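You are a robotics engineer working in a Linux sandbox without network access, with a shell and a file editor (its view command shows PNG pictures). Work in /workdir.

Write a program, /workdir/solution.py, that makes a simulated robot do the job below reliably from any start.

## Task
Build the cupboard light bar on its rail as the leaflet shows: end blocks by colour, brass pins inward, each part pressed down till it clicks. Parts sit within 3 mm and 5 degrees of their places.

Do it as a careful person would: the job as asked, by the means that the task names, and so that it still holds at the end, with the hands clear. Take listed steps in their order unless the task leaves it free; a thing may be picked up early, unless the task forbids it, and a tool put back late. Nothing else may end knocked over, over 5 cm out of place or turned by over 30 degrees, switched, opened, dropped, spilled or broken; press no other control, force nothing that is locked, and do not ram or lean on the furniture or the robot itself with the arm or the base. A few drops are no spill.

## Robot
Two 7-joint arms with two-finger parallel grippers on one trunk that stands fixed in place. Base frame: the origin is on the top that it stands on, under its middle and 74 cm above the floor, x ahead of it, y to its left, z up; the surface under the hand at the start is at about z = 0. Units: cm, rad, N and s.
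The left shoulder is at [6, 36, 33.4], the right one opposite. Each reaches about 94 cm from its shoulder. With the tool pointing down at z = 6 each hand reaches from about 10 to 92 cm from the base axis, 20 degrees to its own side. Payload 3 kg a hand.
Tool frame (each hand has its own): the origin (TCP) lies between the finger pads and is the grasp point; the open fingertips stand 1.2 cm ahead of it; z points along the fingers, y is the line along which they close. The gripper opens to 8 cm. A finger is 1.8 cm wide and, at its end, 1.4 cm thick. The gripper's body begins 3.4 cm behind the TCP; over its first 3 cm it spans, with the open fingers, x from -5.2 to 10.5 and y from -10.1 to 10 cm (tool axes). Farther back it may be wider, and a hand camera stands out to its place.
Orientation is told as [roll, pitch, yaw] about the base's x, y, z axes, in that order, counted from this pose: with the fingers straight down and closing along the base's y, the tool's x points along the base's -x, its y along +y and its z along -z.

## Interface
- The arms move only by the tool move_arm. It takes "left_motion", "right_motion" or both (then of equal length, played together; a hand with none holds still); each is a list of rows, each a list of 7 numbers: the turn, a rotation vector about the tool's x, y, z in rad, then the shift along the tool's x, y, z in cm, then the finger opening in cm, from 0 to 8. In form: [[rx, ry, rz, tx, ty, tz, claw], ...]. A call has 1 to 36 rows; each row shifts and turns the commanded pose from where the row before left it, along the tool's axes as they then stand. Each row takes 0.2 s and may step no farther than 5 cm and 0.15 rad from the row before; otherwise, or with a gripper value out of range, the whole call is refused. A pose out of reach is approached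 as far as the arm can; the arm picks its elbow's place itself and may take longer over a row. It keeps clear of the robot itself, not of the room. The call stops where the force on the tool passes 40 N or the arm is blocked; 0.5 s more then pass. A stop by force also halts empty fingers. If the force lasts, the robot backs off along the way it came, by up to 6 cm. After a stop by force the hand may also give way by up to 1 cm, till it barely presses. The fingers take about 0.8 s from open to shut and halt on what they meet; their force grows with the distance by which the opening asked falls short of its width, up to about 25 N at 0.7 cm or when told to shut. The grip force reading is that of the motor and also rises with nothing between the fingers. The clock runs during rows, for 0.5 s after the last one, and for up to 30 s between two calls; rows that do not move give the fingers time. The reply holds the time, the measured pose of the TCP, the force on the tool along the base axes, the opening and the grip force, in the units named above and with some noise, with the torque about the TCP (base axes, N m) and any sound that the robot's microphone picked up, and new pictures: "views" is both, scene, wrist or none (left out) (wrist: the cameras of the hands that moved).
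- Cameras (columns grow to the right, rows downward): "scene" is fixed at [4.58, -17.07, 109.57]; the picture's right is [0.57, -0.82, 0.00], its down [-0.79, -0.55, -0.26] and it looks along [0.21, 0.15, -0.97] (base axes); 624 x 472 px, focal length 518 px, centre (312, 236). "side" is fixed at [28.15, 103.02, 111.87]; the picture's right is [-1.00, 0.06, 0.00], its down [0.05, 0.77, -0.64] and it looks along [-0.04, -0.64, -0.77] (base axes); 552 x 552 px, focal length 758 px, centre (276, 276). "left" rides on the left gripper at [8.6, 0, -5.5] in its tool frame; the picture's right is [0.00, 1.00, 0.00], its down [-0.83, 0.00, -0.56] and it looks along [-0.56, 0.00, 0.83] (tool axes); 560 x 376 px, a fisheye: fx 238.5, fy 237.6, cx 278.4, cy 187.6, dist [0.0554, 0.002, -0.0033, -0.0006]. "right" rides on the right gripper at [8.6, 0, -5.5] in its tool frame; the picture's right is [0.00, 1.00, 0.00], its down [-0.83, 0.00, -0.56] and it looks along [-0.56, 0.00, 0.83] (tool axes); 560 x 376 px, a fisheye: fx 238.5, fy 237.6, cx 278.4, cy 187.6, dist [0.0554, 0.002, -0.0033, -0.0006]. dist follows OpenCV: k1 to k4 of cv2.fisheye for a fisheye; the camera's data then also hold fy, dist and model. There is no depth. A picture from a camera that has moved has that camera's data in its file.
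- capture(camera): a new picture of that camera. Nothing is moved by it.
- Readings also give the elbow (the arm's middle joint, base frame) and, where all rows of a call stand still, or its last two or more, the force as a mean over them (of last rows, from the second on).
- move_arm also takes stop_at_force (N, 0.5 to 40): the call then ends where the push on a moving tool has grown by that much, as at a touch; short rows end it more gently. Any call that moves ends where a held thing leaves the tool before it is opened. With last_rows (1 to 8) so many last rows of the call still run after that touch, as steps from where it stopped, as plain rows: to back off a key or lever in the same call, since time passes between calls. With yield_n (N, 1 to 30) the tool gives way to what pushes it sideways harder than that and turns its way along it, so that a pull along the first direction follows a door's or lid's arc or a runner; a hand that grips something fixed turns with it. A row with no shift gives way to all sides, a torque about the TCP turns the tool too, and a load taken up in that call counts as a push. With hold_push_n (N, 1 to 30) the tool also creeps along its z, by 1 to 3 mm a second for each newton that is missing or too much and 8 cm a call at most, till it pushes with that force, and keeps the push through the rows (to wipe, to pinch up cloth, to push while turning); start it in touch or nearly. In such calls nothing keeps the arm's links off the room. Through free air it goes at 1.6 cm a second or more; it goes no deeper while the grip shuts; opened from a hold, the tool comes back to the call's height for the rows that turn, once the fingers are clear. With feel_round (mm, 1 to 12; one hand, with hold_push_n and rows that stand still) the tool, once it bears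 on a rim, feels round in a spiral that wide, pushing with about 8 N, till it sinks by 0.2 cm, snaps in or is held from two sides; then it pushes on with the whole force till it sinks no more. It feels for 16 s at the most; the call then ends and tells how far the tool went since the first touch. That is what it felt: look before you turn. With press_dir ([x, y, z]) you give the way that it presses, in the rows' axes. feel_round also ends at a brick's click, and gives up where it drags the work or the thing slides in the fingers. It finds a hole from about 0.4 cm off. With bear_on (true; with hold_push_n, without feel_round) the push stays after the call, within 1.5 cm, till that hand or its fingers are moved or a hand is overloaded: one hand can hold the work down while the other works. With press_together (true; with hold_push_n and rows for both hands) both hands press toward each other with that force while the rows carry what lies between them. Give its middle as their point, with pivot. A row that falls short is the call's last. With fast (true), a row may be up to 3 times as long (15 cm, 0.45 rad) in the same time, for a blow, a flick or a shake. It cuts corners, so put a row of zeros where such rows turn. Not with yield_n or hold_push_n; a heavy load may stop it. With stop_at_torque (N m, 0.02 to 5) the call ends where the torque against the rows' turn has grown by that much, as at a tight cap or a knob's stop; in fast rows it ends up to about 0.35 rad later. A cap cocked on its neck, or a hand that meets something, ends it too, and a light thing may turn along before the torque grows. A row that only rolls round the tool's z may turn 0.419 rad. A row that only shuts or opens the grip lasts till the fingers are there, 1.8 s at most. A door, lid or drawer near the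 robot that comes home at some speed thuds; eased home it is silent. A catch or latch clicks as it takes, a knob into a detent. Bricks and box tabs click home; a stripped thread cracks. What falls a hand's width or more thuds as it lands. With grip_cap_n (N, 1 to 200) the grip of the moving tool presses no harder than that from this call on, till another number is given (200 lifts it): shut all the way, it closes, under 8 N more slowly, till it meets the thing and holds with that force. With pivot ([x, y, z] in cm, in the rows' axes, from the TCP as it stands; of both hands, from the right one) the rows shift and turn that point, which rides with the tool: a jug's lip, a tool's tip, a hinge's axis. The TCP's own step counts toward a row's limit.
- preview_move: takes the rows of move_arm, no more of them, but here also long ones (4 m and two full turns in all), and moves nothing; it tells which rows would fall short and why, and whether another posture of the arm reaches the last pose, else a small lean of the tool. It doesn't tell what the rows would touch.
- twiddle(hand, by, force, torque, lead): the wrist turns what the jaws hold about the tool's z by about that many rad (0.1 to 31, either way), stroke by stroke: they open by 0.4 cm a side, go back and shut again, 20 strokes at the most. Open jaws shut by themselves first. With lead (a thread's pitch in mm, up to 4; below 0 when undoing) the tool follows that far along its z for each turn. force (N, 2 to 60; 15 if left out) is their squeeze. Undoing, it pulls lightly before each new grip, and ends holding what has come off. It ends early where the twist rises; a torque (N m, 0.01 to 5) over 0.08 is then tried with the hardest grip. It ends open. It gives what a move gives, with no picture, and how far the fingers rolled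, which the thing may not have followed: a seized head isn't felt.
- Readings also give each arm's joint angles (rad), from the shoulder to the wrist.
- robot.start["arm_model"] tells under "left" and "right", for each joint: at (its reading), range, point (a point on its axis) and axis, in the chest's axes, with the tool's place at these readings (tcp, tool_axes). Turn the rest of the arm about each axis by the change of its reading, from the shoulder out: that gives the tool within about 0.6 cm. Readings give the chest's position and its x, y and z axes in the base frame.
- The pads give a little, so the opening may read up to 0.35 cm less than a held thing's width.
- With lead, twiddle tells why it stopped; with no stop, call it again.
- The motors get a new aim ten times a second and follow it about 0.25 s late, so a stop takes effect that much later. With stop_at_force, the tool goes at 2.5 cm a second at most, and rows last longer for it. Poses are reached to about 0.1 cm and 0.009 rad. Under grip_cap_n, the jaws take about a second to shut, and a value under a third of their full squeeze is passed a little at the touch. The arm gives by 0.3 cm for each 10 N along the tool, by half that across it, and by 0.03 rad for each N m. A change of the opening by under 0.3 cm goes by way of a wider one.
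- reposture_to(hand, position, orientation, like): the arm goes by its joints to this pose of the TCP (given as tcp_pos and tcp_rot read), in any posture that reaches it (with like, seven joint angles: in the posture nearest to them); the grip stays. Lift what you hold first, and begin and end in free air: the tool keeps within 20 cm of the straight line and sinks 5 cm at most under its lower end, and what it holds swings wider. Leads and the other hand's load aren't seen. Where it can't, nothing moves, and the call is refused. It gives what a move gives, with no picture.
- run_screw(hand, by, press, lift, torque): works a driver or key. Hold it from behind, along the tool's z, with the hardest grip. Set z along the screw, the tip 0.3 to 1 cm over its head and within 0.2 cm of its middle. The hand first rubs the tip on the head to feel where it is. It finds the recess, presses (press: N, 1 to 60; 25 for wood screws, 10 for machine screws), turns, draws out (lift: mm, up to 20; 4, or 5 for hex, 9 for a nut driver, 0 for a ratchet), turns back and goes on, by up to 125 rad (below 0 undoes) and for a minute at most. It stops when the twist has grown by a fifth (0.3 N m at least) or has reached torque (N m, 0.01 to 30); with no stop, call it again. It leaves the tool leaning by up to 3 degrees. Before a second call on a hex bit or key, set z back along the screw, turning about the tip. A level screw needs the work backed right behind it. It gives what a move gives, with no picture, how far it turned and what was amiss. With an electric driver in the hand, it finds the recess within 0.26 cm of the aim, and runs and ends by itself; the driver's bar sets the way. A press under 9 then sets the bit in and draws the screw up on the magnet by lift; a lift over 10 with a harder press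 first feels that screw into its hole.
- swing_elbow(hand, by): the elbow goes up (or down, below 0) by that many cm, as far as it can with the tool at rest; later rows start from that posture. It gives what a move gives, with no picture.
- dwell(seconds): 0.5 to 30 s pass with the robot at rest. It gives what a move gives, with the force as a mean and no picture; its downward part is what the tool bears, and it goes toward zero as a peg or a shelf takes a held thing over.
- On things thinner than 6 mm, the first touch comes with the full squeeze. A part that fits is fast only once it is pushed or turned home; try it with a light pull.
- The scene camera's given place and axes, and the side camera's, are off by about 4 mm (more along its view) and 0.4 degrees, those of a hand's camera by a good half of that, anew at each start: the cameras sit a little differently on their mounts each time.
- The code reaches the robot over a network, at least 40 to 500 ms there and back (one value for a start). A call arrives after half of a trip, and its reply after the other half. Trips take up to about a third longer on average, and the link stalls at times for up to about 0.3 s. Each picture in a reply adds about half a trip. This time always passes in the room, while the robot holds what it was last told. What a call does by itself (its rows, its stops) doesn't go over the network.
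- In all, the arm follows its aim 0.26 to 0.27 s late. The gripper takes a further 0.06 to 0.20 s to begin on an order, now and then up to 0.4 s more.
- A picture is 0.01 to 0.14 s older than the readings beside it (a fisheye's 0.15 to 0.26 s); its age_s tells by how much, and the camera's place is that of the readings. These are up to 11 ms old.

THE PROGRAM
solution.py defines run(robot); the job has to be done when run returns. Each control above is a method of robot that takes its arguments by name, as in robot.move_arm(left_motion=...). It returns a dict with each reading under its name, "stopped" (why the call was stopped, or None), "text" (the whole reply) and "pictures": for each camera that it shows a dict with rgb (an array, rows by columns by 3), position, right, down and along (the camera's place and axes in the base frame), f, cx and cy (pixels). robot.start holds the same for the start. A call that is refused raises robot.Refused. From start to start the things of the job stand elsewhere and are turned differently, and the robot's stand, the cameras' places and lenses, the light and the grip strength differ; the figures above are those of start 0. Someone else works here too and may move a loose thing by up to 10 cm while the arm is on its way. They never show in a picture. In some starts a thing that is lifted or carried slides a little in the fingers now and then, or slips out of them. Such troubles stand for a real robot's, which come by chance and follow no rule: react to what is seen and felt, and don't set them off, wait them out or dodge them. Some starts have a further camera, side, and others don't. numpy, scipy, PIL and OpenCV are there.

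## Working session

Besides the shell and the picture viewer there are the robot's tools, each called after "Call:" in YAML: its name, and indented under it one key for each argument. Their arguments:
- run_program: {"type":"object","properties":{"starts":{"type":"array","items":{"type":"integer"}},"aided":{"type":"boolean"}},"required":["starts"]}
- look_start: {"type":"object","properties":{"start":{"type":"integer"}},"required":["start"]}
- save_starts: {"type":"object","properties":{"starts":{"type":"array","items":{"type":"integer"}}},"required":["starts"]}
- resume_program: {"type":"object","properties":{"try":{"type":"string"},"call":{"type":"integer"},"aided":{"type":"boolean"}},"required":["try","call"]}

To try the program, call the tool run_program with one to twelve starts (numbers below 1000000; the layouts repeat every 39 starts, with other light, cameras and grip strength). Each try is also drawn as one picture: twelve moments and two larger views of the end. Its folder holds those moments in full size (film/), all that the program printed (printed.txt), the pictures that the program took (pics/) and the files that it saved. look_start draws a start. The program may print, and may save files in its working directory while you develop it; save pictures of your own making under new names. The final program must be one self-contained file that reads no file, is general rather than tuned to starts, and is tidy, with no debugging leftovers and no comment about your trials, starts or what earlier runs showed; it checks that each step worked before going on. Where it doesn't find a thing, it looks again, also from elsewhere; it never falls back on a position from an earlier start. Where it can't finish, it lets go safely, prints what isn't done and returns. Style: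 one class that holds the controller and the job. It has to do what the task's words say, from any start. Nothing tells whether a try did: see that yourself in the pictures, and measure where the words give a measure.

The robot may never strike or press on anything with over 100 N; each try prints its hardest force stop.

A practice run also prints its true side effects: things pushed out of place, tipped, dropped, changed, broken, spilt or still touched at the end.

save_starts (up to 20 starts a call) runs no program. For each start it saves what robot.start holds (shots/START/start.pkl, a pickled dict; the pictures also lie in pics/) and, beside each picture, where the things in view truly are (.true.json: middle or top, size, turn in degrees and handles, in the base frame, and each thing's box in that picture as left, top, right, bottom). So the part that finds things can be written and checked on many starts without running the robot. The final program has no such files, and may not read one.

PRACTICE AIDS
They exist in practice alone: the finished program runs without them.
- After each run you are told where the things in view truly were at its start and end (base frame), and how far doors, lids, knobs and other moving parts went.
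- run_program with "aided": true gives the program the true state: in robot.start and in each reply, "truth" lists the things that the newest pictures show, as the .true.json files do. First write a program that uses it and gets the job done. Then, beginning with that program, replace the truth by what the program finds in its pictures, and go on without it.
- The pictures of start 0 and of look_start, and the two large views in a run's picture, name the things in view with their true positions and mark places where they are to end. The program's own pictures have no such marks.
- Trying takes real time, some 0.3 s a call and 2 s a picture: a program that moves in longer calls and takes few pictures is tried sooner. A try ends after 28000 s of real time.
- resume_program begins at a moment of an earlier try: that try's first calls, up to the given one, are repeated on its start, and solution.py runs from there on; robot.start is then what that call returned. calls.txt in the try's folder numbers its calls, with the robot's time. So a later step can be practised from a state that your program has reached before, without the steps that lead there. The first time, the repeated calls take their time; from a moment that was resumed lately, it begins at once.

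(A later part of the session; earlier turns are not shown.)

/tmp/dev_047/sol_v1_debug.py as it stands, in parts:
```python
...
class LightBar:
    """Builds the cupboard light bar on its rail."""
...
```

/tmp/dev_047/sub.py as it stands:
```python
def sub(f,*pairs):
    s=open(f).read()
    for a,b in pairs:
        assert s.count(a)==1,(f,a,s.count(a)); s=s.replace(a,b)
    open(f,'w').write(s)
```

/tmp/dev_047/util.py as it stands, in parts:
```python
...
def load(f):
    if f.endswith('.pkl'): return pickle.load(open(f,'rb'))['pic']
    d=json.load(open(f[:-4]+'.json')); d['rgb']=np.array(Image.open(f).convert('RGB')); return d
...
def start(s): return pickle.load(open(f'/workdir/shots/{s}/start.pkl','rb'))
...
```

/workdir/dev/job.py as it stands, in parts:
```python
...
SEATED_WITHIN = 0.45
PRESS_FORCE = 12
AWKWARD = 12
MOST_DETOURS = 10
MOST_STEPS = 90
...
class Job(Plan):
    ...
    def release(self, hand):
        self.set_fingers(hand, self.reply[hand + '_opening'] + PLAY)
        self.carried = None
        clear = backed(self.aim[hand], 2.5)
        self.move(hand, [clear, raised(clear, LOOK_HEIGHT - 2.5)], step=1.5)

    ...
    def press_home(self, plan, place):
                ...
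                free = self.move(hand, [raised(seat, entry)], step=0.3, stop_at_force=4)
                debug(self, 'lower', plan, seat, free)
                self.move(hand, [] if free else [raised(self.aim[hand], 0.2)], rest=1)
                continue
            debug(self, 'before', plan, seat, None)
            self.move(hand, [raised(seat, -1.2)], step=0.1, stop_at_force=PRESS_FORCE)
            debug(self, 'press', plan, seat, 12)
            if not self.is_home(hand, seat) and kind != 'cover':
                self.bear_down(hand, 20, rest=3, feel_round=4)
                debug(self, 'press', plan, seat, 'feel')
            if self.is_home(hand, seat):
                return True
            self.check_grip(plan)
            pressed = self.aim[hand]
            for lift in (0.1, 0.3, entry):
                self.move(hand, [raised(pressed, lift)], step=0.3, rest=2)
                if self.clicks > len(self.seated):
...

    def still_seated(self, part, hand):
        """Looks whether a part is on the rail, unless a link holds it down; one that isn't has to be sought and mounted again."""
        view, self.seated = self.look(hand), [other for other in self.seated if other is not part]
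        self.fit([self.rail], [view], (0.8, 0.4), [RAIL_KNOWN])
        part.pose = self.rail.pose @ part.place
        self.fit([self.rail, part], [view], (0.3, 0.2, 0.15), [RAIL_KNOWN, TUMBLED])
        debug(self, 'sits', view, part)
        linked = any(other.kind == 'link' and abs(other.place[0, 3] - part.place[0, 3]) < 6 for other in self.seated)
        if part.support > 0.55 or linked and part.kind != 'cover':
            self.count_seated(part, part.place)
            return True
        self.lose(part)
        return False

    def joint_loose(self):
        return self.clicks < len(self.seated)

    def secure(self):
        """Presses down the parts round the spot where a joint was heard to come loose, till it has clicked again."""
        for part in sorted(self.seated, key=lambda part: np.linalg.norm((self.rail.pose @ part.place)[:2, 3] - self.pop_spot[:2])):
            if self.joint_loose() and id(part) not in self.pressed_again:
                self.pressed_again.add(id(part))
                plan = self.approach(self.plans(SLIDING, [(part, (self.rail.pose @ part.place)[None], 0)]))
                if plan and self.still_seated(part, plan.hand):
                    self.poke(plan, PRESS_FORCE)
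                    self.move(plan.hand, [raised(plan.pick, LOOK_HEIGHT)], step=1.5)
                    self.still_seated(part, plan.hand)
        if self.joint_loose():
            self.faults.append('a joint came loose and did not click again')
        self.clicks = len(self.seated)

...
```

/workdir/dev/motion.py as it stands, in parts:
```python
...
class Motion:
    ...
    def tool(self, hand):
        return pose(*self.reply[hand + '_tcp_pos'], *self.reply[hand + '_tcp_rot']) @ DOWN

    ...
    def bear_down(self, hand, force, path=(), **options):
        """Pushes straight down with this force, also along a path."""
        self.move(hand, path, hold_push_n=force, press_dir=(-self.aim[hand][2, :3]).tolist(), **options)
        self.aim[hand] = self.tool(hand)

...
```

Call:
run_program:
  starts: [1028,1029,1030,1031,1032,1033,1034,1035,1036,1037]

```text
start 1028: the program ran to its end; ended at 1188 s after 627 calls; force stops 0; side effects: none; picture: runs/050_start1028/film.png
truly, at the start (base frame, cm): light rail middle [29.3, 18.5, 0.6], turned -89.0 degrees; lamp module middle [18.0, 35.1, 1.1], turned 70.0 degrees; lamp module middle [38.9, 22.8, 1.1], turned -89.0 degrees; lamp module middle [17.6, 17.9, 1.1], turned -60.0 degrees; lamp module middle [36.5, 2.3, 1.1], turned -88.0 degrees; power block middle [36.8, 44.4, 1.1], turned -120.0 degrees; sensor block middle [40.4, -8.9, 1.1], turned 17.0 degrees; link piece middle [20.9, 47.5, 0.7], turned 3.0 degrees; link piece middle [51.5, 41.5, 0.7], turned -6.0 degrees; link piece middle [18.2, 9.2, 0.7], turned -81.0 degrees; link piece middle [16.6, -12.0, 0.7], turned -149.0 degrees; link piece middle [48.5, 46.1, 0.7], turned -120.0 degrees; opal cover middle [38.3,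 32.8, 1.2], turned 168.0 degrees; opal cover middle [42.3, 44.7, 1.2], turned 90.0 degrees; opal cover middle [41.3, 11.0, 1.2], turned 179.0 degrees; opal cover middle [44.8, 1.8, 1.2], turned -117.0 degrees
truly, at the end (base frame, cm): light rail middle [29.4, 18.4, 0.6], turned -89.0 degrees; lamp module middle [29.2, 33.4, 1.6], turned 91.0 degrees; lamp module middle [29.3, 23.4, 1.6], turned -89.0 degrees; lamp module middle [29.4, 13.4, 1.6], turned -89.0 degrees; lamp module middle [29.6, 3.4, 1.6], turned -89.0 degrees; power block middle [29.1, 40.5, 1.6], turned -89.0 degrees; sensor block middle [29.6, -3.7, 1.6], turned -89.0 degrees; link piece middle [29.1, 38.4, 2.6], turned -89.0 degrees; link piece middle [29.6, -1.6, 2.6], turned -89.0 degrees; link piece middle [29.5, 8.4, 2.6], turned -90.0 degrees; link piece middle [29.3, 28.4, 2.6], turned -90.0 degrees; link piece middle [29.4, 18.4, 2.6], turned -90.0 degrees; opal cover middle [29.2, 33.4, 1.7], turned -90.0 degrees; opal cover middle [29.3, 23.4, 1.7], turned 91.0 degrees; opal cover middle [29.4, 13.4, 1.7], turned -89.0 degrees; opal cover middle [29.6, 3.4, 1.7], turned -90.0 degrees
Setback: the link did not get there.
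The cover did not click in at 15 cm along the rail.
The cover did not click in at 15 cm along the rail.
The cover did not click in at 15 cm along the rail.
The light bar is built.

start 1029: the program ran to its end; ended at 1253 s after 670 calls; force stops 0; side effects: none; picture: runs/050_start1029/film.png
truly, at the start (base frame, cm): light rail middle [28.5, 15.5, 0.6], turned -90.0 degrees; lamp module middle [22.1, 36.3, 1.1], turned 102.0 degrees; lamp module middle [40.6, 27.9, 1.1], turned -107.0 degrees; lamp module middle [38.3, 8.1, 1.1], turned 16.0 degrees; lamp module middle [34.5, -2.6, 1.1], turned -96.0 degrees; power block middle [42.8, 48.0, 1.1], turned 44.0 degrees; sensor block middle [27.7, -13.1, 1.1], turned 11.0 degrees; link piece middle [50.4, 45.4, 0.7], turned -155.0 degrees; link piece middle [43.3, 36.2, 0.7], turned -57.0 degrees; link piece middle [21.0, 15.0, 0.7], turned 2.0 degrees; link piece middle [52.3, -9.2, 0.7], turned -140.0 degrees; link piece middle [36.8, 39.3, 0.7], turned 1.0 degrees; opal cover middle [19.9, 6.3, 1.2], turned -114.0 degrees; opal cover middle [40.8, 17.5, 1.2], turned -31.0 degrees; opal cover middle [42.7, -8.9, 1.2], turned -178.0 degrees; opal cover middle [41.4, -0.2, 1.2], turned -96.0 degrees
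truly, at the end (base frame, cm): light rail middle [28.5, 15.5, 0.6], turned -90.0 degrees; lamp module middle [28.5, 30.5, 1.6], turned 90.0 degrees; lamp module middle [28.5, 20.5, 1.6], turned -90.0 degrees; lamp module middle [28.5, 10.5, 1.6], turned 90.0 degrees; lamp module middle [28.5, 0.5, 1.6], turned -90.0 degrees; power block middle [28.5, 37.6, 1.6], turned -90.0 degrees; sensor block middle [28.5, -6.6, 1.6], turned -90.0 degrees; link piece middle [28.5, 25.5, 2.6], turned -90.0 degrees; link piece middle [28.5, 5.5, 2.6], turned -90.0 degrees; link piece middle [28.5, 15.5, 2.6], turned 90.0 degrees; link piece middle [28.5, -4.5, 2.6], turned 90.0 degrees; link piece middle [28.5, 35.5, 2.6], turned -90.0 degrees; opal cover middle [28.5, 30.5, 1.7], turned -90.0 degrees; opal cover middle [28.5, 20.5, 1.7], turned 90.0 degrees; opal cover middle [28.5, 10.5, 1.7], turned 90.0 degrees; opal cover middle [28.5, 0.5, 1.7], turned -90.0 degrees
The cover did not click in at 5 cm along the rail.
The cover did not click in at -5 cm along the rail.
The cover did not click in at 5 cm along the rail.
The cover did not click in at 15 cm along the rail.
The light bar is built.

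start 1030: the program ran to its end; ended at 1809 s after 1001 calls; force stops 0; side effects: none; picture: runs/050_start1030/film.png
truly, at the start (base frame, cm): light rail middle [20.5, 5.0, 0.6], turned 88.0 degrees; lamp module middle [37.3, 40.7, 1.1], turned 91.0 degrees; lamp module middle [43.8, 31.6, 1.1], turned 98.0 degrees; lamp module middle [30.4, 12.2, 1.1], turned -104.0 degrees; lamp module middle [34.3, -13.7, 1.1], turned -92.0 degrees; power block middle [47.2, 21.5, 1.1], turned 90.0 degrees; sensor block middle [42.3, -11.8, 1.1], turned -22.0 degrees; link piece middle [59.8, 34.3, 0.7], turned -116.0 degrees; link piece middle [17.4, 34.0, 0.7], turned 178.0 degrees; link piece middle [41.6, -18.0, 0.7], turned -11.0 degrees; link piece middle [41.6, -24.7, 0.7], turned 3.0 degrees; link piece middle [31.1, 36.4, 0.7], turned 168.0 degrees; opal cover middle [31.3, 23.9, 1.2], turned -105.0 degrees; opal cover middle [41.6, 10.9, 1.2], turned 36.0 degrees; opal cover middle [40.3, 1.8, 1.2], turned 15.0 degrees; opal cover middle [52.8, -18.8, 1.2], turned 174.0 degrees
truly, at the end (base frame, cm): light rail middle [22.5, 2.1, 0.6], turned 87.0 degrees; lamp module middle [21.9, -12.8, 1.6], turned -92.0 degrees; lamp module middle [22.3, -2.9, 1.6], turned -93.0 degrees; lamp module middle [23.2, 17.1, 1.6], turned -93.0 degrees; lamp module middle [22.8, 7.1, 1.6], turned -92.0 degrees; power block middle [21.6, -19.9, 1.6], turned 87.0 degrees; sensor block middle [23.5, 24.2, 1.6], turned 87.0 degrees; link piece middle [23.0, 12.1, 2.6], turned -93.0 degrees; link piece middle [21.7, -17.8, 2.6], turned -92.0 degrees; link piece middle [22.5, 2.1, 2.6], turned -93.0 degrees; link piece middle [22.1, -7.8, 2.6], turned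 88.0 degrees; link piece middle [23.4, 22.1, 2.6], turned 88.0 degrees; opal cover middle [21.9, -12.8, 1.7], turned -92.0 degrees; opal cover middle [22.3, -2.9, 1.7], turned 88.0 degrees; opal cover middle [22.8, 7.1, 1.7], turned 88.0 degrees; opal cover middle [23.2, 17.1, 1.7], turned 88.0 degrees
Setback: the lamp is not in the hand.
Setback: the lamp is not in the hand.
The cover did not click in at -5 cm along the rail.
The cover did not click in at -15 cm along the rail.
The cover did not click in at 15 cm along the rail.
The light bar is built.

start 1031: the program ran to its end; ended at 1203 s after 734 calls; force stops 0; side effects: none; picture: runs/050_start1031/film.png
truly, at the start (base frame, cm): light rail middle [28.5, 5.5, 0.6], turned -90.0 degrees; lamp module middle [35.7, 23.6, 1.1], turned -90.0 degrees; lamp module middle [39.8, 6.9, 1.1], turned -91.0 degrees; lamp module middle [16.6, 20.0, 1.1], turned -136.0 degrees; lamp module middle [42.9, -21.7, 1.1], turned -159.0 degrees; power block middle [32.8, 38.3, 1.1], turned 174.0 degrees; sensor block middle [18.8, -28.0, 1.1], turned -91.0 degrees; link piece middle [47.4, 31.2, 0.7], turned 179.0 degrees; link piece middle [34.0, -3.8, 0.7], turned 100.0 degrees; link piece middle [51.5, -27.5, 0.7], turned -71.0 degrees; link piece middle [43.6, -14.9, 0.7], turned 36.0 degrees; link piece middle [26.5, 37.9, 0.7], turned -46.0 degrees; opal cover middle [45.6, 25.2, 1.2], turned 36.0 degrees; opal cover middle [54.5, 40.6, 1.2], turned 39.0 degrees; opal cover middle [16.1, -4.1, 1.2], turned -138.0 degrees; opal cover middle [40.5, -6.9, 1.2], turned 11.0 degrees
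truly, at the end (base frame, cm): light rail middle [28.5, 5.4, 0.6], turned -90.0 degrees; lamp module middle [28.5, 0.4, 1.6], turned -90.0 degrees; lamp module middle [28.5, -9.6, 1.6], turned -90.0 degrees; lamp module middle [28.5, 20.4, 1.6], turned -90.0 degrees; lamp module middle [28.5, 10.4, 1.6], turned -90.0 degrees; power block middle [28.5, 27.5, 1.6], turned -90.0 degrees; sensor block middle [28.5, -16.7, 1.6], turned -90.0 degrees; link piece middle [28.5, 15.4, 2.6], turned -90.0 degrees; link piece middle [28.5, -4.6, 2.6], turned 90.0 degrees; link piece middle [28.5, 5.4, 2.6], turned -90.0 degrees; link piece middle [28.5, -14.6, 2.6], turned 90.0 degrees; link piece middle [28.5, 25.4, 2.6], turned 90.0 degrees; opal cover middle [28.5, 20.4, 1.7], turned 90.0 degrees; opal cover middle [28.5, 10.4, 1.7], turned -90.0 degrees; opal cover middle [28.5, 0.4, 1.7], turned -90.0 degrees; opal cover middle [28.5, -9.6, 1.7], turned 90.0 degrees
Setback: the cover is not where it was.
The cover did not click in at 5 cm along the rail.
The cover did not click in at -5 cm along the rail.
The cover did not click in at -15 cm along the rail.
The light bar is built.

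start 1032: the program ran to its end; ended at 1106 s after 659 calls; force stops 0; side effects: none; picture: runs/050_start1032/film.png
truly, at the start (base frame, cm): light rail middle [29.3, 7.7, 0.6], turned -89.0 degrees; lamp module middle [48.8, 41.1, 1.1], turned -143.0 degrees; lamp module middle [20.4, 17.4, 1.1], turned 46.0 degrees; lamp module middle [35.8, 7.9, 1.1], turned -93.0 degrees; lamp module middle [35.9, -12.0, 1.1], turned -82.0 degrees; power block middle [35.9, 34.4, 1.1], turned 79.0 degrees; sensor block middle [28.4, -24.6, 1.1], turned 92.0 degrees; link piece middle [35.8, 24.7, 0.7], turned -121.0 degrees; link piece middle [13.6, 26.7, 0.7], turned 58.0 degrees; link piece middle [55.7, -19.0, 0.7], turned -62.0 degrees; link piece middle [50.0, -17.6, 0.7], turned -167.0 degrees; link piece middle [37.7, 15.7, 0.7], turned -174.0 degrees; opal cover middle [42.4, 24.0, 1.2], turned 89.0 degrees; opal cover middle [16.5, 5.8, 1.2], turned -54.0 degrees; opal cover middle [43.9, -3.6, 1.2], turned -117.0 degrees; opal cover middle [38.5, -22.0, 1.2], turned -7.0 degrees
truly, at the end (base frame, cm): light rail middle [29.4, 7.5, 0.6], turned -89.0 degrees; lamp module middle [29.1, 22.5, 1.6], turned -89.0 degrees; lamp module middle [29.3, 12.5, 1.6], turned 91.0 degrees; lamp module middle [29.5, 2.5, 1.6], turned -89.0 degrees; lamp module middle [29.8, -7.5, 1.6], turned -89.0 degrees; power block middle [28.9, 29.6, 1.6], turned -89.0 degrees; sensor block middle [29.9, -14.6, 1.6], turned -89.0 degrees; link piece middle [29.2, 17.5, 2.6], turned -89.0 degrees; link piece middle [28.9, 27.5, 2.6], turned 91.0 degrees; link piece middle [29.6, -2.5, 2.6], turned -89.0 degrees; link piece middle [29.9, -12.5, 2.6],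 turned 91.0 degrees; link piece middle [29.4, 7.5, 2.6], turned -88.0 degrees; opal cover middle [29.1, 22.5, 1.7], turned 91.0 degrees; opal cover middle [29.3, 12.5, 1.7], turned -89.0 degrees; opal cover middle [29.5, 2.5, 1.7], turned -89.0 degrees; opal cover middle [29.8, -7.5, 1.7], turned -89.0 degrees
Setback: the fingers met something.
The light bar is built.

start 1033: the program ran to its end; ended at 1365 s after 744 calls; force stops 1, the hardest at 40 N; side effects: none; picture: runs/050_start1033/film.png
truly, at the start (base frame, cm): light rail middle [28.3, 10.1, 0.6], turned -90.0 degrees; lamp module middle [21.6, 37.8, 1.1], turned -84.0 degrees; lamp module middle [35.6, 23.0, 1.1], turned -97.0 degrees; lamp module middle [18.1, 1.3, 1.1], turned 72.0 degrees; lamp module middle [36.1, -1.9, 1.1], turned 55.0 degrees; power block middle [39.2, 46.8, 1.1], turned 87.0 degrees; sensor block middle [40.5, -12.3, 1.1], turned 74.0 degrees; link piece middle [21.6, 28.4, 0.7], turned 95.0 degrees; link piece middle [45.8, 42.3, 0.7], turned 105.0 degrees; link piece middle [52.1, -18.6, 0.7], turned 165.0 degrees; link piece middle [36.4, -19.4, 0.7], turned -110.0 degrees; link piece middle [33.9, 46.9, 0.7], turned 168.0 degrees; opal cover middle [44.4, 34.7, 1.2], turned 23.0 degrees; opal cover middle [42.8, 23.4, 1.2], turned 59.0 degrees; opal cover middle [35.3, 8.7, 1.2], turned -76.0 degrees; opal cover middle [46.0, -1.0, 1.2], turned -69.0 degrees
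truly, at the end (base frame, cm): light rail middle [28.2, 9.7, 0.6], turned -90.0 degrees; lamp module middle [28.2, 24.7, 1.6], turned -90.0 degrees; lamp module middle [28.2, 4.7, 1.6], turned -90.0 degrees; lamp module middle [28.2, 14.7, 1.6], turned 90.0 degrees; lamp module middle [28.1, -5.3, 1.6], turned 90.0 degrees; power block middle [28.2, 31.8, 1.6], turned -90.0 degrees; sensor block middle [28.1, -12.4, 1.6], turned -90.0 degrees; link piece middle [28.2, 29.7, 2.6], turned 89.0 degrees; link piece middle [28.2, 9.7, 2.6], turned 90.0 degrees; link piece middle [28.2, -0.3, 2.6], turned 90.0 degrees; link piece middle [28.1, -10.3, 2.6], turned -89.0 degrees; link piece middle [28.2, 19.7, 2.6], turned 90.0 degrees; opal cover middle [28.2, 24.7, 1.7], turned -90.0 degrees; opal cover middle [28.2, 14.7, 1.7], turned 90.0 degrees; opal cover middle [28.2, 4.7, 1.7], turned -90.0 degrees; opal cover middle [28.1, -5.3, 1.7], turned -90.0 degrees
The cover did not click in at 15 cm along the rail.
The cover did not click in at -5 cm along the rail.
The cover did not click in at 15 cm along the rail.
The light bar is built.

start 1034: the program ran to its end; ended at 1053 s after 637 calls; force stops 0; side effects: none; picture: runs/050_start1034/film.png
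truly, at the start (base frame, cm): light rail middle [30.6, 7.1, 0.6], turned -90.0 degrees; lamp module middle [48.2, 29.0, 1.1], turned -112.0 degrees; lamp module middle [37.4, 11.0, 1.1], turned -88.0 degrees; lamp module middle [36.9, -2.1, 1.1], turned -102.0 degrees; lamp module middle [36.5, -16.1, 1.1], turned -90.0 degrees; power block middle [45.5, 40.9, 1.1], turned -163.0 degrees; sensor block middle [23.4, -16.8, 1.1], turned -24.0 degrees; link piece middle [44.7, 14.3, 0.7], turned 73.0 degrees; link piece middle [23.7, 10.9, 0.7], turned -27.0 degrees; link piece middle [46.0, -22.8, 0.7], turned 71.0 degrees; link piece middle [55.2, -28.5, 0.7], turned -135.0 degrees; link piece middle [44.8, 20.2, 0.7], turned 59.0 degrees; opal cover middle [13.5, 21.9, 1.2], turned 46.0 degrees; opal cover middle [44.6, -10.3, 1.2], turned 122.0 degrees; opal cover middle [45.4, 5.8, 1.2], turned -78.0 degrees; opal cover middle [19.3, -3.2, 1.2], turned 145.0 degrees
truly, at the end (base frame, cm): light rail middle [30.6, 6.9, 0.6], turned -90.0 degrees; lamp module middle [30.7, 21.9, 1.6], turned -90.0 degrees; lamp module middle [30.5, 1.9, 1.6], turned -90.0 degrees; lamp module middle [30.5, -8.1, 1.6], turned -90.0 degrees; lamp module middle [30.6, 11.9, 1.6], turned -90.0 degrees; power block middle [30.7, 29.0, 1.6], turned -90.0 degrees; sensor block middle [30.4, -15.2, 1.6], turned -91.0 degrees; link piece middle [30.7, 26.9, 2.6], turned 90.0 degrees; link piece middle [30.6, 6.9, 2.6], turned -91.0 degrees; link piece middle [30.5, -13.1, 2.6], turned 89.0 degrees; link piece middle [30.6, 16.9, 2.6], turned -91.0 degrees; link piece middle [30.5, -3.1, 2.6], turned 89.0 degrees; opal cover middle [30.7, 21.9, 1.7], turned 90.0 degrees; opal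 cover middle [30.6, 11.9, 1.7], turned 90.0 degrees; opal cover middle [30.5, 1.9, 1.7], turned -90.0 degrees; opal cover middle [30.5, -8.1, 1.7], turned 89.0 degrees
Setback: the link is not where it was.
The cover did not click in at 5 cm along the rail.
The cover did not click in at -5 cm along the rail.
The cover did not click in at -15 cm along the rail.
The cover did not click in at 5 cm along the rail.
The light bar is built.

start 1035: the program ran to its end; ended at 1123 s after 588 calls; force stops 0; side effects: none; picture: runs/050_start1035/film.png
truly, at the start (base frame, cm): light rail middle [28.5, 5.5, 0.6], turned -90.0 degrees; lamp module middle [14.2, 7.7, 1.1], turned 59.0 degrees; lamp module middle [36.4, 22.4, 1.1], turned -87.0 degrees; lamp module middle [35.1, 1.3, 1.1], turned -98.0 degrees; lamp module middle [34.8, -16.7, 1.1], turned -87.0 degrees; power block middle [34.9, 32.7, 1.1], turned 18.0 degrees; sensor block middle [37.7, -25.6, 1.1], turned -18.0 degrees; link piece middle [52.2, 36.0, 0.7], turned -155.0 degrees; link piece middle [42.8, 32.9, 0.7], turned 167.0 degrees; link piece middle [44.8, -21.0, 0.7], turned -34.0 degrees; link piece middle [39.8, -19.5, 0.7], turned -19.0 degrees; link piece middle [40.6, 39.9, 0.7], turned 132.0 degrees; opal cover middle [46.6, 23.1, 1.2], turned -107.0 degrees; opal cover middle [44.8, 13.8, 1.2], turned -124.0 degrees; opal cover middle [42.4, 1.1, 1.2], turned -115.0 degrees; opal cover middle [42.8, -8.8, 1.2], turned 48.0 degrees
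truly, at the end (base frame, cm): light rail middle [28.6, 5.7, 0.6], turned -90.0 degrees; lamp module middle [28.6, 10.7, 1.6], turned 90.0 degrees; lamp module middle [28.6, 0.7, 1.6], turned -90.0 degrees; lamp module middle [28.6, -9.3, 1.6], turned -90.0 degrees; lamp module middle [28.6, 20.7, 1.6], turned -90.0 degrees; power block middle [28.5, 27.8, 1.6], turned -90.0 degrees; sensor block middle [28.7, -16.4, 1.6], turned -90.0 degrees; link piece middle [28.6, 25.7, 2.6], turned -90.0 degrees; link piece middle [28.6, 5.7, 2.6], turned 90.0 degrees; link piece middle [28.7, -14.3, 2.6], turned -90.0 degrees; link piece middle [28.6, -4.3, 2.6], turned -90.0 degrees; link piece middle [28.6, 15.7, 2.6], turned 90.0 degrees; opal cover middle [28.6, 20.7, 1.7], turned -90.0 degrees; opal cover middle [28.6, 10.7, 1.7], turned -90.0 degrees; opal cover middle [28.6, 0.7, 1.7], turned -90.0 degrees; opal cover middle [28.6, -9.3, 1.7], turned 90.0 degrees
Setback: the link is not where it was.
The cover did not click in at 5 cm along the rail.
The cover did not click in at -5 cm along the rail.
The cover did not click in at -15 cm along the rail.
The light bar is built.

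start 1036: the program ran to its end; ended at 1277 s after 817 calls; force stops 0; side effects: none; picture: runs/050_start1036/film.png
truly, at the start (base frame, cm): light rail middle [28.5, 5.5, 0.6], turned -90.0 degrees; lamp module middle [55.5, 36.9, 1.1], turned 38.0 degrees; lamp module middle [36.9, 10.5, 1.1], turned 81.0 degrees; lamp module middle [19.2, 0.7, 1.1], turned -152.0 degrees; lamp module middle [34.0, -12.3, 1.1], turned -87.0 degrees; power block middle [33.8, 38.9, 1.1], turned -62.0 degrees; sensor block middle [33.9, -25.0, 1.1], turned -112.0 degrees; link piece middle [23.4, 11.5, 0.7], turned 90.0 degrees; link piece middle [20.4, 25.3, 0.7], turned -99.0 degrees; link piece middle [43.4, -19.2, 0.7], turned 4.0 degrees; link piece middle [16.7, -17.7, 0.7], turned 142.0 degrees; link piece middle [24.7, 35.9, 0.7], turned 150.0 degrees; opal cover middle [42.0, 28.5, 1.2], turned -156.0 degrees; opal cover middle [45.6, 11.4, 1.2], turned -106.0 degrees; opal cover middle [39.6, -0.2, 1.2], turned -53.0 degrees; opal cover middle [43.2, -11.6, 1.2], turned 179.0 degrees
truly, at the end (base frame, cm): light rail middle [28.6, 5.8, 0.6], turned -90.0 degrees; lamp module middle [28.6, -9.2, 1.6], turned -90.0 degrees; lamp module middle [28.5, 20.8, 1.6], turned 90.0 degrees; lamp module middle [28.5, 10.8, 1.6], turned -90.0 degrees; lamp module middle [28.6, 0.8, 1.6], turned 90.0 degrees; power block middle [28.5, 27.9, 1.6], turned -90.0 degrees; sensor block middle [28.6, -16.3, 1.6], turned -90.0 degrees; link piece middle [28.6, 5.8, 2.6], turned 90.0 degrees; link piece middle [28.5, 15.8, 2.6], turned 90.0 degrees; link piece middle [28.6, -4.2, 2.6], turned -89.0 degrees; link piece middle [28.6, -14.2, 2.6], turned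 90.0 degrees; link piece middle [28.5, 25.8, 2.6], turned 91.0 degrees; opal cover middle [28.5, 20.8, 1.7], turned -90.0 degrees; opal cover middle [28.5, 10.8, 1.7], turned -89.0 degrees; opal cover middle [28.6, 0.8, 1.7], turned -90.0 degrees; opal cover middle [28.6, -9.2, 1.7], turned -90.0 degrees
Setback: the fingers met something.
Setback: the lamp is not in the hand.
The light bar is built.

start 1037: the program ran to its end; ended at 1448 s after 899 calls; force stops 0; side effects: none; picture: runs/050_start1037/film.png
truly, at the start (base frame, cm): light rail middle [19.6, 20.1, 0.6], turned -90.0 degrees; lamp module middle [46.4, 40.2, 1.1], turned -173.0 degrees; lamp module middle [27.1, 53.3, 1.1], turned 169.0 degrees; lamp module middle [27.1, 9.8, 1.1], turned -98.0 degrees; lamp module middle [25.0, -6.2, 1.1], turned -90.0 degrees; power block middle [36.7, 28.0, 1.1], turned -164.0 degrees; sensor block middle [35.2, -15.1, 1.1], turned 170.0 degrees; link piece middle [41.7, 48.1, 0.7], turned -112.0 degrees; link piece middle [29.6, 35.6, 0.7], turned -176.0 degrees; link piece middle [7.5, -11.4, 0.7], turned -134.0 degrees; link piece middle [33.5, -9.0, 0.7], turned -121.0 degrees; link piece middle [26.2, 43.3, 0.7], turned -16.0 degrees; opal cover middle [27.8, 26.5, 1.2], turned 22.0 degrees; opal cover middle [8.9, 24.3, 1.2], turned -1.0 degrees; opal cover middle [33.9, 6.8, 1.2], turned -109.0 degrees; opal cover middle [34.6, -3.0, 1.2], turned -177.0 degrees
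truly, at the end (base frame, cm): light rail middle [23.4, 19.3, 0.6], turned -104.0 degrees; lamp module middle [24.6, 24.1, 1.6], turned 76.0 degrees; lamp module middle [27.1, 33.8, 1.6], turned 76.0 degrees; lamp module middle [22.2, 14.4, 1.6], turned -104.0 degrees; lamp module middle [19.7, 4.7, 1.6], turned -104.0 degrees; power block middle [28.8, 40.7, 1.6], turned -104.0 degrees; sensor block middle [17.9, -2.2, 1.6], turned -104.0 degrees; link piece middle [28.3, 38.6, 2.6], turned -105.0 degrees; link piece middle [20.9, 9.6, 2.6], turned -104.0 degrees; link piece middle [25.9, 28.9, 2.6], turned -104.0 degrees; link piece middle [18.5, -0.1, 2.6], turned -104.0 degrees; link piece middle [23.4, 19.3, 2.6], turned 76.0 degrees; opal cover middle [27.1, 33.8, 1.7], turned 75.0 degrees; opal cover middle [24.6, 24.1, 1.7], turned 76.0 degrees; opal cover middle [22.2, 14.4, 1.7], turned -104.0 degrees; opal cover middle [19.7, 4.7, 1.7], turned -104.0 degrees
The cover did not click in at 5 cm along the rail.
The cover did not click in at -5 cm along the rail.
The light bar is built.
```

```bash
cd /workdir/runs; grep -B8 -A8 "STOP in" 050_start1033/log.txt | cut -c1-420; cd ../dev; for s in 1028 1032 1036; do grep -B5 -A3 SETBACK ../runs/050_start$s/log.txt | cut -c1-220; echo; done
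```

```text
  706 SEATED link 7 
706 MOUNT link [21.8 23.6] -> [28.4 30.   1.9]  left cost 5.5 grip [-0.   0.   1.8] [0. 0.] [ 0. -0.] q [-0.2  0.2  1.1  2.9  2.4 -0.3  0.7]
  pre #31 sup 1.00 [0.03 0.03] 0.4
  meas #32 rail 0.80 [-0.04 -0.04] 0.08 | firm 0.81 [0.04 0.04] | loose 0.80 [-0.34  0.32] 2.9  op 1.74
  meas #33 rail 0.84 [-0.01  0.  ] 0.06 | firm 1.00 [0.02 0.06] | loose 0.80 [-0.3   0.27] 1.7  op 1.74
  before None [-0.01 -0.01  1.02]  [0.1, 0.8, 0.2]
  press 12 [-0.02 -0.04  0.5 ]  [-0.2, 1.9, 1.0]
  753 REPLY ['the left tool went since the first touch: [0.02, -0.03, -0.78]', 'heard: snap', 'stops so far: 1, the hardest at 40 N', 'stopped in row 3 (left hand): the force on the tool passed its limit at 40 N (the readings are from after the stop); the commanded pose is now the measured one']
    STOP in ['carry_out:1709', 'mount:1651', 'press_home:1629', 'bear_down:467', 'move:453', 'note:447'] stopped in row 3 (left hand): the force on the tool passed its limit at 40 N (the readings are from after the stop); the commanded pose is now the measured one (array([28.29, 29.96,  3.46]), [5.0, -0.9, 1.8], 1.74)
  press feel [-0.01 -0.05 -0.28] CLICK [5.0, -0.9, 1.8]
  757 REPLY ['heard: pop', 'stops so far: 1, the hardest at 40 N']
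  759 SEATED link 8 CLICKS 7
759 SLIDE link [28.3 30. ] -> [28.3 30.   1.9] up [-0. -0.  1.] -> [-0. -0.  1.] right cost 3.9 grip [-0.  -0.   2.6] [0. 0.] [0. 0.] q [ 0.8  0.8  0.5  1.6 -0.5  0.9 -3.2]
  778 sits #34 link -20.0 sup 0.60 ev 8 [ 0.26 -0.03  0.27] rail 0.68
  785 heard snap
  787 sits #35 link -20.0 sup 0.66 ev 13 [0.21 0.   0.26] rail 0.70
787 MOUNT link [ 52.1 -18.6] -> [28.  -0.2  1.9]  right cost 4.4 grip [-0.   0.   1.8] [0. 0.] [ 0. -0.] q [ 0.1  0.3  0.2  2.4 -0.2  0.4 -2.4]
  533 SEATED link 8 
533 MOUNT link [48.6 46.2] -> [29.5 18.3  1.9]  left cost 5.3 grip [0.  0.  1.8] [0. 0.] [0. 0.] q [-1.5  0.6  1.1  2.5 -1.1  0.6 -1.6]
  pre #28 sup 1.00 [-0.07 -0.02] -0.6
  565 REPLY ['stops so far: 1', "stopped in row 10 (left hand): the arm was blocked (arm near the robot's body); the commanded pose is now the measured one"]
    STOP in ['next_step:1750', 'carry_out:1709', 'mount:1648', 'carry:1526', 'move:453', 'note:447'] stopped in row 10 (left hand): the arm was blocked (arm near the robot's body); the commanded pose is now the measured 
  565 SETBACK the link did not get there left (array([33.12, 23.69,  5.96]), 1.68)
641 survey #29 views 14 loose 7 lost 0 seated 8 wall 75.0 rail [29.47 18.48] -89.3 sup 0.78 goal False cpu 31
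641 MOUNT link [48.7 46.3] -> [29.5 18.5  1.9]  left cost 6.0 grip [ 0.  -0.   1.8] [0. 0.] [-0. -0.] q [ 1.1  0.7 -1.1  2.5  1.1  0.7  0. ]
  pre #30 sup 1.00 [-0.05  0.1 ] 0.0

  88 heard snap
  press 12 [ 0.02 -0.    0.01] CLICK [-1.0, -0.8, 1.4]
  91 SEATED lamp 1 
91 MOUNT lamp [35.8  7.9] -> [29.4  2.8  0.5]  right cost 0.8 grip [ 0.  -0.   1.8] [0. 0.] [0. 0.] q [ 1.   0.4 -0.   2.3  0.   0.4 -0.6]
  pre #5 sup 0.99 [0.06 0.06] -0.0
  104 SETBACK the fingers met something right (array([35.79,  7.96,  2.61]), 3.6)
156 survey #6 views 14 loose 14 lost 0 seated 1 wall 75.0 rail [29.4   7.67] -88.7 sup 0.78 goal False cpu 15
156 MOUNT lamp [36.4  2.2] -> [29.5  2.7  0.5]  right cost 0.7 grip [ 0.  -0.   1.8] [0. 0.] [0. 0.] q [ 0.9  0.3 -0.   2.4  0.   0.4 -0.6]
  pre #7 sup 0.99 [0.07 0.01] 0.0

  108 heard snap
  press 12 [-0.02  0.02  0.  ] CLICK [0.9, -0.1, 0.2]
  111 SEATED lamp 2 
111 MOUNT lamp [ 34.  -12.3] -> [28.5  0.6  0.5]  left cost 6.7 grip [ 0.  -0.   1.8] [0. 0.] [-0.  0.] q [ 1.   0.5 -0.   2.2 -0.   0.5 -0.5]
  pre #8 sup 0.98 [-0.   -0.08] -0.1
  131 SETBACK the fingers met something left (array([ 34.06, -12.23,   2.01]), 3.74)
177 survey #9 views 14 loose 13 lost 0 seated 2 wall 75.0 rail [28.53  5.69] -90.2 sup 0.72 goal False cpu 16
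177 SLIDE lamp [ 33.9 -12.3] -> [ 34.9 -11.3  -0. ]  right cost 10.2 grip [ 0.  -0.   2.6] [0. 0.] [0. 0.] q [ 0.7  0.1 -0.   2.8 -0.   0.2 -3. ]
  pre #10 sup 0.98 [-0.01  0.02] -0.1
  203 slid [1.   1.02 0.03] of [1.02 1.01 0.  ]
252 survey #11 views 14 loose 13 lost 0 seated 2 wall 75.0 rail [28.57  5.71] -90.1 sup 0.78 goal False cpu 27
252 MOUNT lamp [ 34.8 -11.4] -> [28.6  0.7  0.5]  right cost 7.7 grip [-0.  -0.   1.8] [0. 0.] [-0. -0.] q [ 0.9  0.1 -0.1  2.8  0.1  0.2 -1. ]
  pre #12 sup 1.00 [0.12 0.07] -0.0
  275 REPLY ['stopped in row 3 (right hand): the held thing left the tool; the commanded pose is now the measured one']
  275 SETBACK the lamp is not in the hand right (array([34.43, -4.83,  5.95]), 0.03)
  349 tumbled #13 lamp views 4 spot [34.61 -4.51  0.7 ] middle [34.52 -4.55  1.16] up [-0.09  0.02  1.  ] yaw 16 sup 0.94 ev 296
349 survey #14 views 14 loose 13 lost 0 seated 2 wall 75.0 rail [28.56  5.67] -90.2 sup 0.77 goal False cpu 37
349 LAY lamp [34.5 -4.6] -> [20.  -0.4  0.5] up [-0.09  0.02  1.  ] -> [-0.09  0.02  1.  ] left cost 3.3 grip [-0.1  0.   1.8] [0. 0.] [0. 0.] q [ 0.7  0.3  0.2  2.4 -0.2  0.4 -1.8]
```

```bash
cd /workdir/runs; for f in 04[0-9]_*/log.txt 05*/log.txt; do awk -v f=$(dirname $f) '/MOUNT/{k=$3} /press 12/{p=$0} /went since/{w=$0; sub(/.*first touch: /,"",w); sub(/\].*/,"]",w); s=$0; sub(/.*hand\): /,"",s); t=$1} /press feel/{sub(/\] .*/,"]",p); print f, t, k, p, "|", $0, "|", w, substr(s,1,24); w=""; s=""}' $f; done | sed 's/  */ /g; s/press //g' | cut -c1-190
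```

```text
041_start19 107 lamp 12 [-0.05 0.03 0.6 ] | feel [-0.23 -0.2 0.02] CLICK [0.3, 0.8, -1.5] | [-0.22, 0.17, -0.57] it sank and bears again,
041_start19 842 link 12 [0.04 0.06 0.62] | feel [ 0.17 -0.04 0.03] [1.0, -0.1, 0.6] | [-0.06, -0.17, -0.58] it sank and bears again,
041_start25 701 link 12 [-0.03 -0.03 0.56] | feel [-0. -0.02 0.01] CLICK [-2.0, -1.5, 1.4] | [-0.01, -0.04, -0.54] it sank and bears again,
041_start27 710 link 12 [-0.06 0.02 0.93] | feel [ 0.27 -0.03 0.18] CLICK [-0.6, -1.0, 0.3] | [-0.03, -0.32, -0.74] it sank and bears again,
041_start27 924 link 12 [ 0.03 -0.05 0.68] | feel [-0.13 -0.09 0.09] CLICK [-0.9, 2.0, 1.6] | [-0.06, 0.15, -0.58] it sank and bears again,
041_start28 548 link 12 [0.04 0.05 0.58] | feel [-0.04 -0.09 0. ] CLICK [-0.7, 1.3, 1.1] | [-0.14, 0.08, -0.54] it sank and bears again,
041_start29 337 sensor 12 [0.02 0.01 0.44] | feel [-0.04 0.02 0.02] CLICK [-0.4, 1.4, 0.9] | [-0.03, 0.05, -0.41] it sank and bears again,
041_start31 514 link 12 [-0.01 0.02 0.55] | feel [ 0.03 -0.01 0.02] CLICK [-0.5, -1.1, 1.7] | [-0.05, -0.06, -0.52] it sank and bears again,
041_start31 676 link 12 [-0.08 0.05 0.58] | feel [0.07 0.03 0.02] CLICK [-0.3, -0.4, 0.6] | [-0.01, -0.15, -0.56] it sank and bears again,
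041_start32 405 link 12 [ 0. -0.06 0.77] | feel [-0.25 -0.07 0.14] CLICK [-0.5, -0.8, 1.3] | [-0.03, -0.26, -0.62] it sank and bears again,
041_start34 306 lamp 12 [ 0. -0.02 0.4 ] | feel [-0.03 -0.08 -0.01] CLICK [-0.3, 0.5, -2.2] | [-0.06, 0.0, -0.08] it sank and bears again,
042_start33 1583 lamp 12 [0.08 0.03 0.38] | feel [0.07 0.05 0.01] CLICK [-1.0, 0.7, 1.3] | [0.0, 0.01, -0.08] it sank and bears again,
043_start30 373 lamp 12 [-0.07 0.02 0.46] | feel [-0.08 -0.09 0.02] CLICK [0.3, -0.5, 1.2] | [-0.05, 0.0, -0.08] it sank and bears again,
043_start30 461 sensor 12 [0.04 0.01 0.46] | feel [-0. -0.04 0.01] CLICK [-0.3, 1.5, 1.9] | [-0.07, 0.02, -0.42] it sank and bears again,
043_start30 503 link 12 [0.02 0.04 0.56] | feel [-0.02 -0.05 -0.01] CLICK [-0.8, 1.2, 1.6] | [-0.08, 0.05, -0.54] it sank and bears again,
043_start30 548 link 12 [0.07 0.01 0.89] | feel [-0.27 -0.18 0.18] CLICK [-0.9, 1.4, 1.4] | [-0.19, 0.35, -0.68] it sank and bears again,
043_start31 613 power 12 [-0.02 0.06 0.61] | feel [-0.1 0.02 0.15] CLICK [-0.4, -1.1, 1.9] | [-0.02, 0.07, -0.44] it sank and bears again,
043_start33 441 link 12 [-0.07 0.02 0.78] | feel [-0.13 -0.09 0.21] CLICK [-1.6, 0.7, 1.2] | [-0.11, 0.07, -0.57] it sank and bears again,
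043_start37 674 sensor 12 [0.01 0.01 0.36] | feel [ 0.01 -0.01 -0.01] CLICK [-0.7, -1.0, 0.8] | [-0.01, -0.02, -0.06] it sank and bears again,
043_start37 847 link 12 [-0.06 0.01 0.97] | feel [-0.37 0.02 0.25] CLICK [0.3, -0.2, 0.6] | [0.03, 0.31, -0.69] it sank and bears again,
048_start1016 390 link 12 [-0.02 0. 0.54] | feel [0.01 0.01 0.04] CLICK [-1.4, -0.8, 1.3] | [0.0, -0.03, -0.08] it sank and bears again,
048_start1016 686 link 12 [-0.05 0.02 0.55] | feel [ 0.02 -0.01 -0. ] CLICK [-1.1, -0.8, 1.9] | [-0.05, -0.04, -0.53] it sank and bears again,
048_start1026 664 link 12 [ 0.03 -0.02 0.76] | feel [-0.06 0.07 0.15] CLICK [-0.2, -1.8, 1.4] | [-0.09, -0.11, -0.6] it sank and bears again,
048_start1027 lamp 12 [-0. -0. 0.59] | feel [-0.08 0.12 0.58] [-0.6, 1.6, 6.0] | 
048_start1027 lamp 12 [0.02 0.03 0.59] | feel [0.01 0.18 0.57] [-2.1, 0.4, 7.2] | 
048_start1027 719 link 12 [0.05 0. 0.62] | feel [ 0.1 -0.07 0.03] CLICK [-0.6, -0.6, 0.5] | [-0.05, -0.05, -0.56] it sank and bears again,
050_start1028 482 link 12 [-0.03 0.05 0.58] | feel [0.24 0.01 0.02] CLICK [-1.3, -0.7, 1.7] | [-0.04, -0.28, -0.55] it sank and bears again,
050_start1029 459 power 12 [-0.01 0.1 -0. ] | feel [-0. 0.06 0.01] CLICK [-0.3, -1.0, 3.9] | [-0.01, -0.02, 0.01] it sank and bears again,
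050_start1029 684 link 12 [-0.05 0.03 0.57] | feel [-0.09 -0.02 0.07] CLICK [1.1, -1.1, -1.2] | [0.0, -0.03, -0.08] it sank and bears again,
050_start1029 732 link 12 [0.04 0. 0.58] | feel [-0.04 0.02 -0.01] CLICK [-0.3, 0.4, 0.7] | [-0.03, 0.04, -0.08] it sank and bears again,
050_start1030 188 lamp 12 [-0.05 -0.01 0.42] | feel [ 0.01 -0.01 -0. ] CLICK [-1.3, -0.3, 1.4] | [-0.03, -0.02, -0.08] it sank and bears again,
050_start1030 480 lamp 12 [-0.03 -0.04 0.7 ] | feel [0.11 0.06 0.28] CLICK [-1.3, 1.6, 2.4] | [-0.1, 0.14, -0.43] it sank and bears again,
050_start1030 771 link 12 [-0.05 -0.02 0.76] | feel [-0.17 0.04 0.12] CLICK [-2.0, -3.3, 3.9] | [-0.1, -0.15, -0.6] it sank and bears again,
050_start1030 1114 link 12 [-0.02 -0.04 0.55] | feel [0.07 0.08 0.05] CLICK [-2.6, 0.5, 3.0] | [-0.08, 0.05, -0.07] it sank and bears again,
050_start1032 618 link 12 [0.08 0.07 0.77] | feel [ 0.09 -0.03 0.19] CLICK [-1.1, -2.2, 1.7] | [-0.08, -0.08, -0.59] it sank and bears again,
050_start1032 940 link 12 [-0.04 0.06 0.57] | feel [ 0.09 -0.03 0.05] CLICK [-1.7, -1.3, 2.2] | [-0.04, -0.11, -0.53] it sank and bears again,
050_start1033 753 link 12 [-0.02 -0.04 0.5 ] | feel [-0.01 -0.05 -0.28] CLICK [5.0, -0.9, 1.8] | [0.02, -0.03, -0.78] the force on the tool pa
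050_start1033 882 link 12 [0.08 0. 0.55] | feel [ 0.11 -0.11 0.02] CLICK [-0.9, -0.5, 0.7] | [-0.13, -0.05, -0.53] it sank and bears again,
050_start1034 444 link 12 [ 0.05 -0.01 0.51] | feel [-0. -0.04 -0. ] CLICK [-0.5, 1.6, 1.5] | [-0.03, 0.04, -0.06] it sank and bears again,
050_start1034 524 link 12 [-0.03 0.08 0.57] | feel [-0.04 -0.02 0.04] CLICK [-2.2, -2.3, 2.7] | [-0.1, -0.01, -0.53] it sank and bears again,
050_start1036 76 lamp 12 [-0.07 0.06 0.36] | feel [ 0.03 0.06 -0.02] CLICK [-0.7, -1.5, 0.1] | [0.0, -0.01, -0.07] it sank and bears again,
050_start1037 1164 link 12 [-0. -0.03 0.59] | feel [ 0.09 -0.02 0.04] CLICK [-1.1, -2.7, 1.9] | [-0.02, -0.07, -0.55] it sank and bears again,
```

```bash
cd /workdir/dev; cat > ed.py <<'EOF'
from sub import sub
sub('job.py',
("PRESS_FORCE = 12\n", "PRESS_FORCE = 12\nFEEL_FORCE = 15\n"),
("self.bear_down(hand, 20, rest=3, feel_round=4)", "self.bear_down(hand, FEEL_FORCE, rest=3, feel_round=4)"),
("def still_seated(self, part, hand):", "def still_seated(self, part, hand, least_support):"),
("if part.support > 0.55 or linked", "if part.support > least_support or linked"),
("if plan and self.still_seated(part, plan.hand):", "if plan and self.still_seated(part, plan.hand, 0.4):"),
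("""                    self.still_seated(part, plan.hand)
""", """                    if self.joint_loose():
                        self.still_seated(part, plan.hand, 0.55)
"""))
EOF
python ed.py; grep " 7[45][0-9]\.[0-9] s" /workdir/runs/050_start1033/calls.txt
cat > feel.py <<'EOF'


def run(robot):
    d = _pk.load(open('/workdir/runs/050_start1033/033_meas.pkl', 'rb'))
    robot.start['arm_model'] = d['start']['arm_model']
    m = LightBar(robot); h = m.busy = 'left'; m.opening[h] = 0.
    print(m.tool(h)[:3, 3])
    m.bear_down(h, FEEL_FORCE, rest=3, feel_round=4)
    print([l[:150] for l in m.reply['text'].split('\n') if not l.startswith(('right', 'chest'))])
    m.release(h); print(m.clicks)
EOF
python build.py feel.py
```

```text
399 741.1 s move_arm
400 741.4 s capture
401 742.7 s reposture_to
402 744.6 s move_arm
403 745.6 s move_arm
404 745.9 s capture
405 747.3 s reposture_to
406 749.9 s move_arm
407 753.2 s move_arm
408 757.2 s move_arm
409 759.2 s move_arm
1878 lines
```

Call:
resume_program:
  try: "050_start1033"
  call: 406

```text
start 1033: the program ran to its end; ended at 758 s after 3 calls; force stops 1, the hardest at 40 N; side effects: none; picture: runs/051_start1033/film.png
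truly, at the start (base frame, cm): light rail middle [28.3, 10.1, 0.6], turned -90.0 degrees; lamp module middle [21.6, 37.8, 1.1], turned -84.0 degrees; lamp module middle [35.6, 23.0, 1.1], turned -97.0 degrees; lamp module middle [18.1, 1.3, 1.1], turned 72.0 degrees; lamp module middle [36.1, -1.9, 1.1], turned 55.0 degrees; power block middle [39.2, 46.8, 1.1], turned 87.0 degrees; sensor block middle [40.5, -12.3, 1.1], turned 74.0 degrees; link piece middle [21.6, 28.4, 0.7], turned 95.0 degrees; link piece middle [45.8, 42.3, 0.7], turned 105.0 degrees; link piece middle [52.1, -18.6, 0.7], turned 165.0 degrees; link piece middle [36.4, -19.4, 0.7], turned -110.0 degrees; link piece middle [33.9, 46.9, 0.7], turned 168.0 degrees; opal cover middle [44.4, 34.7, 1.2], turned 23.0 degrees; opal cover middle [42.8, 23.4, 1.2], turned 59.0 degrees; opal cover middle [35.3, 8.7, 1.2], turned -76.0 degrees; opal cover middle [46.0, -1.0, 1.2], turned -69.0 degrees
truly, at the end (base frame, cm): light rail middle [27.9, 9.8, 0.6], turned -91.0 degrees; lamp module middle [28.1, 24.8, 1.6], turned -90.0 degrees; lamp module middle [27.9, 4.8, 1.6], turned -91.0 degrees; lamp module middle [28.0, 14.8, 1.6], turned 89.0 degrees; lamp module middle [27.7, -5.2, 1.6], turned 89.0 degrees; power block middle [28.2, 31.9, 1.6], turned -91.0 degrees; sensor block middle [27.7, -12.3, 1.6], turned -91.0 degrees; link piece middle [28.2, 29.8, 2.6], turned 89.0 degrees; link piece middle [27.9, 9.8, 2.6], turned 89.0 degrees; link piece middle [52.1, -18.6, 0.7], turned 165.0 degrees; link piece middle [36.4, -19.4, 0.7], turned -110.0 degrees; link piece middle [33.9, 46.9, 0.7], turned 168.0 degrees; opal cover middle [44.4, 34.7, 1.2], turned 23.0 degrees; opal cover middle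 [42.8, 23.4, 1.2], turned 59.0 degrees; opal cover middle [35.3, 8.7, 1.2], turned -76.0 degrees; opal cover middle [46.0, -1.0, 1.2], turned -69.0 degrees
[28.37 29.93  3.76]
['time: 753.4', 'left_tcp_pos: [28.13, 29.95, 3.41]', 'left_tcp_rot: [0.0, -0.005, 1.564]', 'left_force: [-1.1, 0.8, -0.4]', 'left_mean force: [0.21, -0.5, 7.68]', 'left_ft_torque: [0.03, -0.14, 0.11]', 'left_opening: 1.72', 'left_finger_force: 35.4', 'left_joint angles: [-0.408, 0.363, 0.962, 3.0, 1.349, -0.309, 0.749]', 'left_elbow: [23.24, 35.97, 61.24]', "left joints allow a turn about the tool's z of: [4.538, -1.396]", 'the left tool went since the first touch: [-0.2, -0.02, -0.23]', 'stops so far: 1, the hardest at 40 N', 'stopped in row 3 (left hand): the force on the tool passed its limit at 40 N (the readings are from after the stop); the commanded pose is now the mea']
0
```

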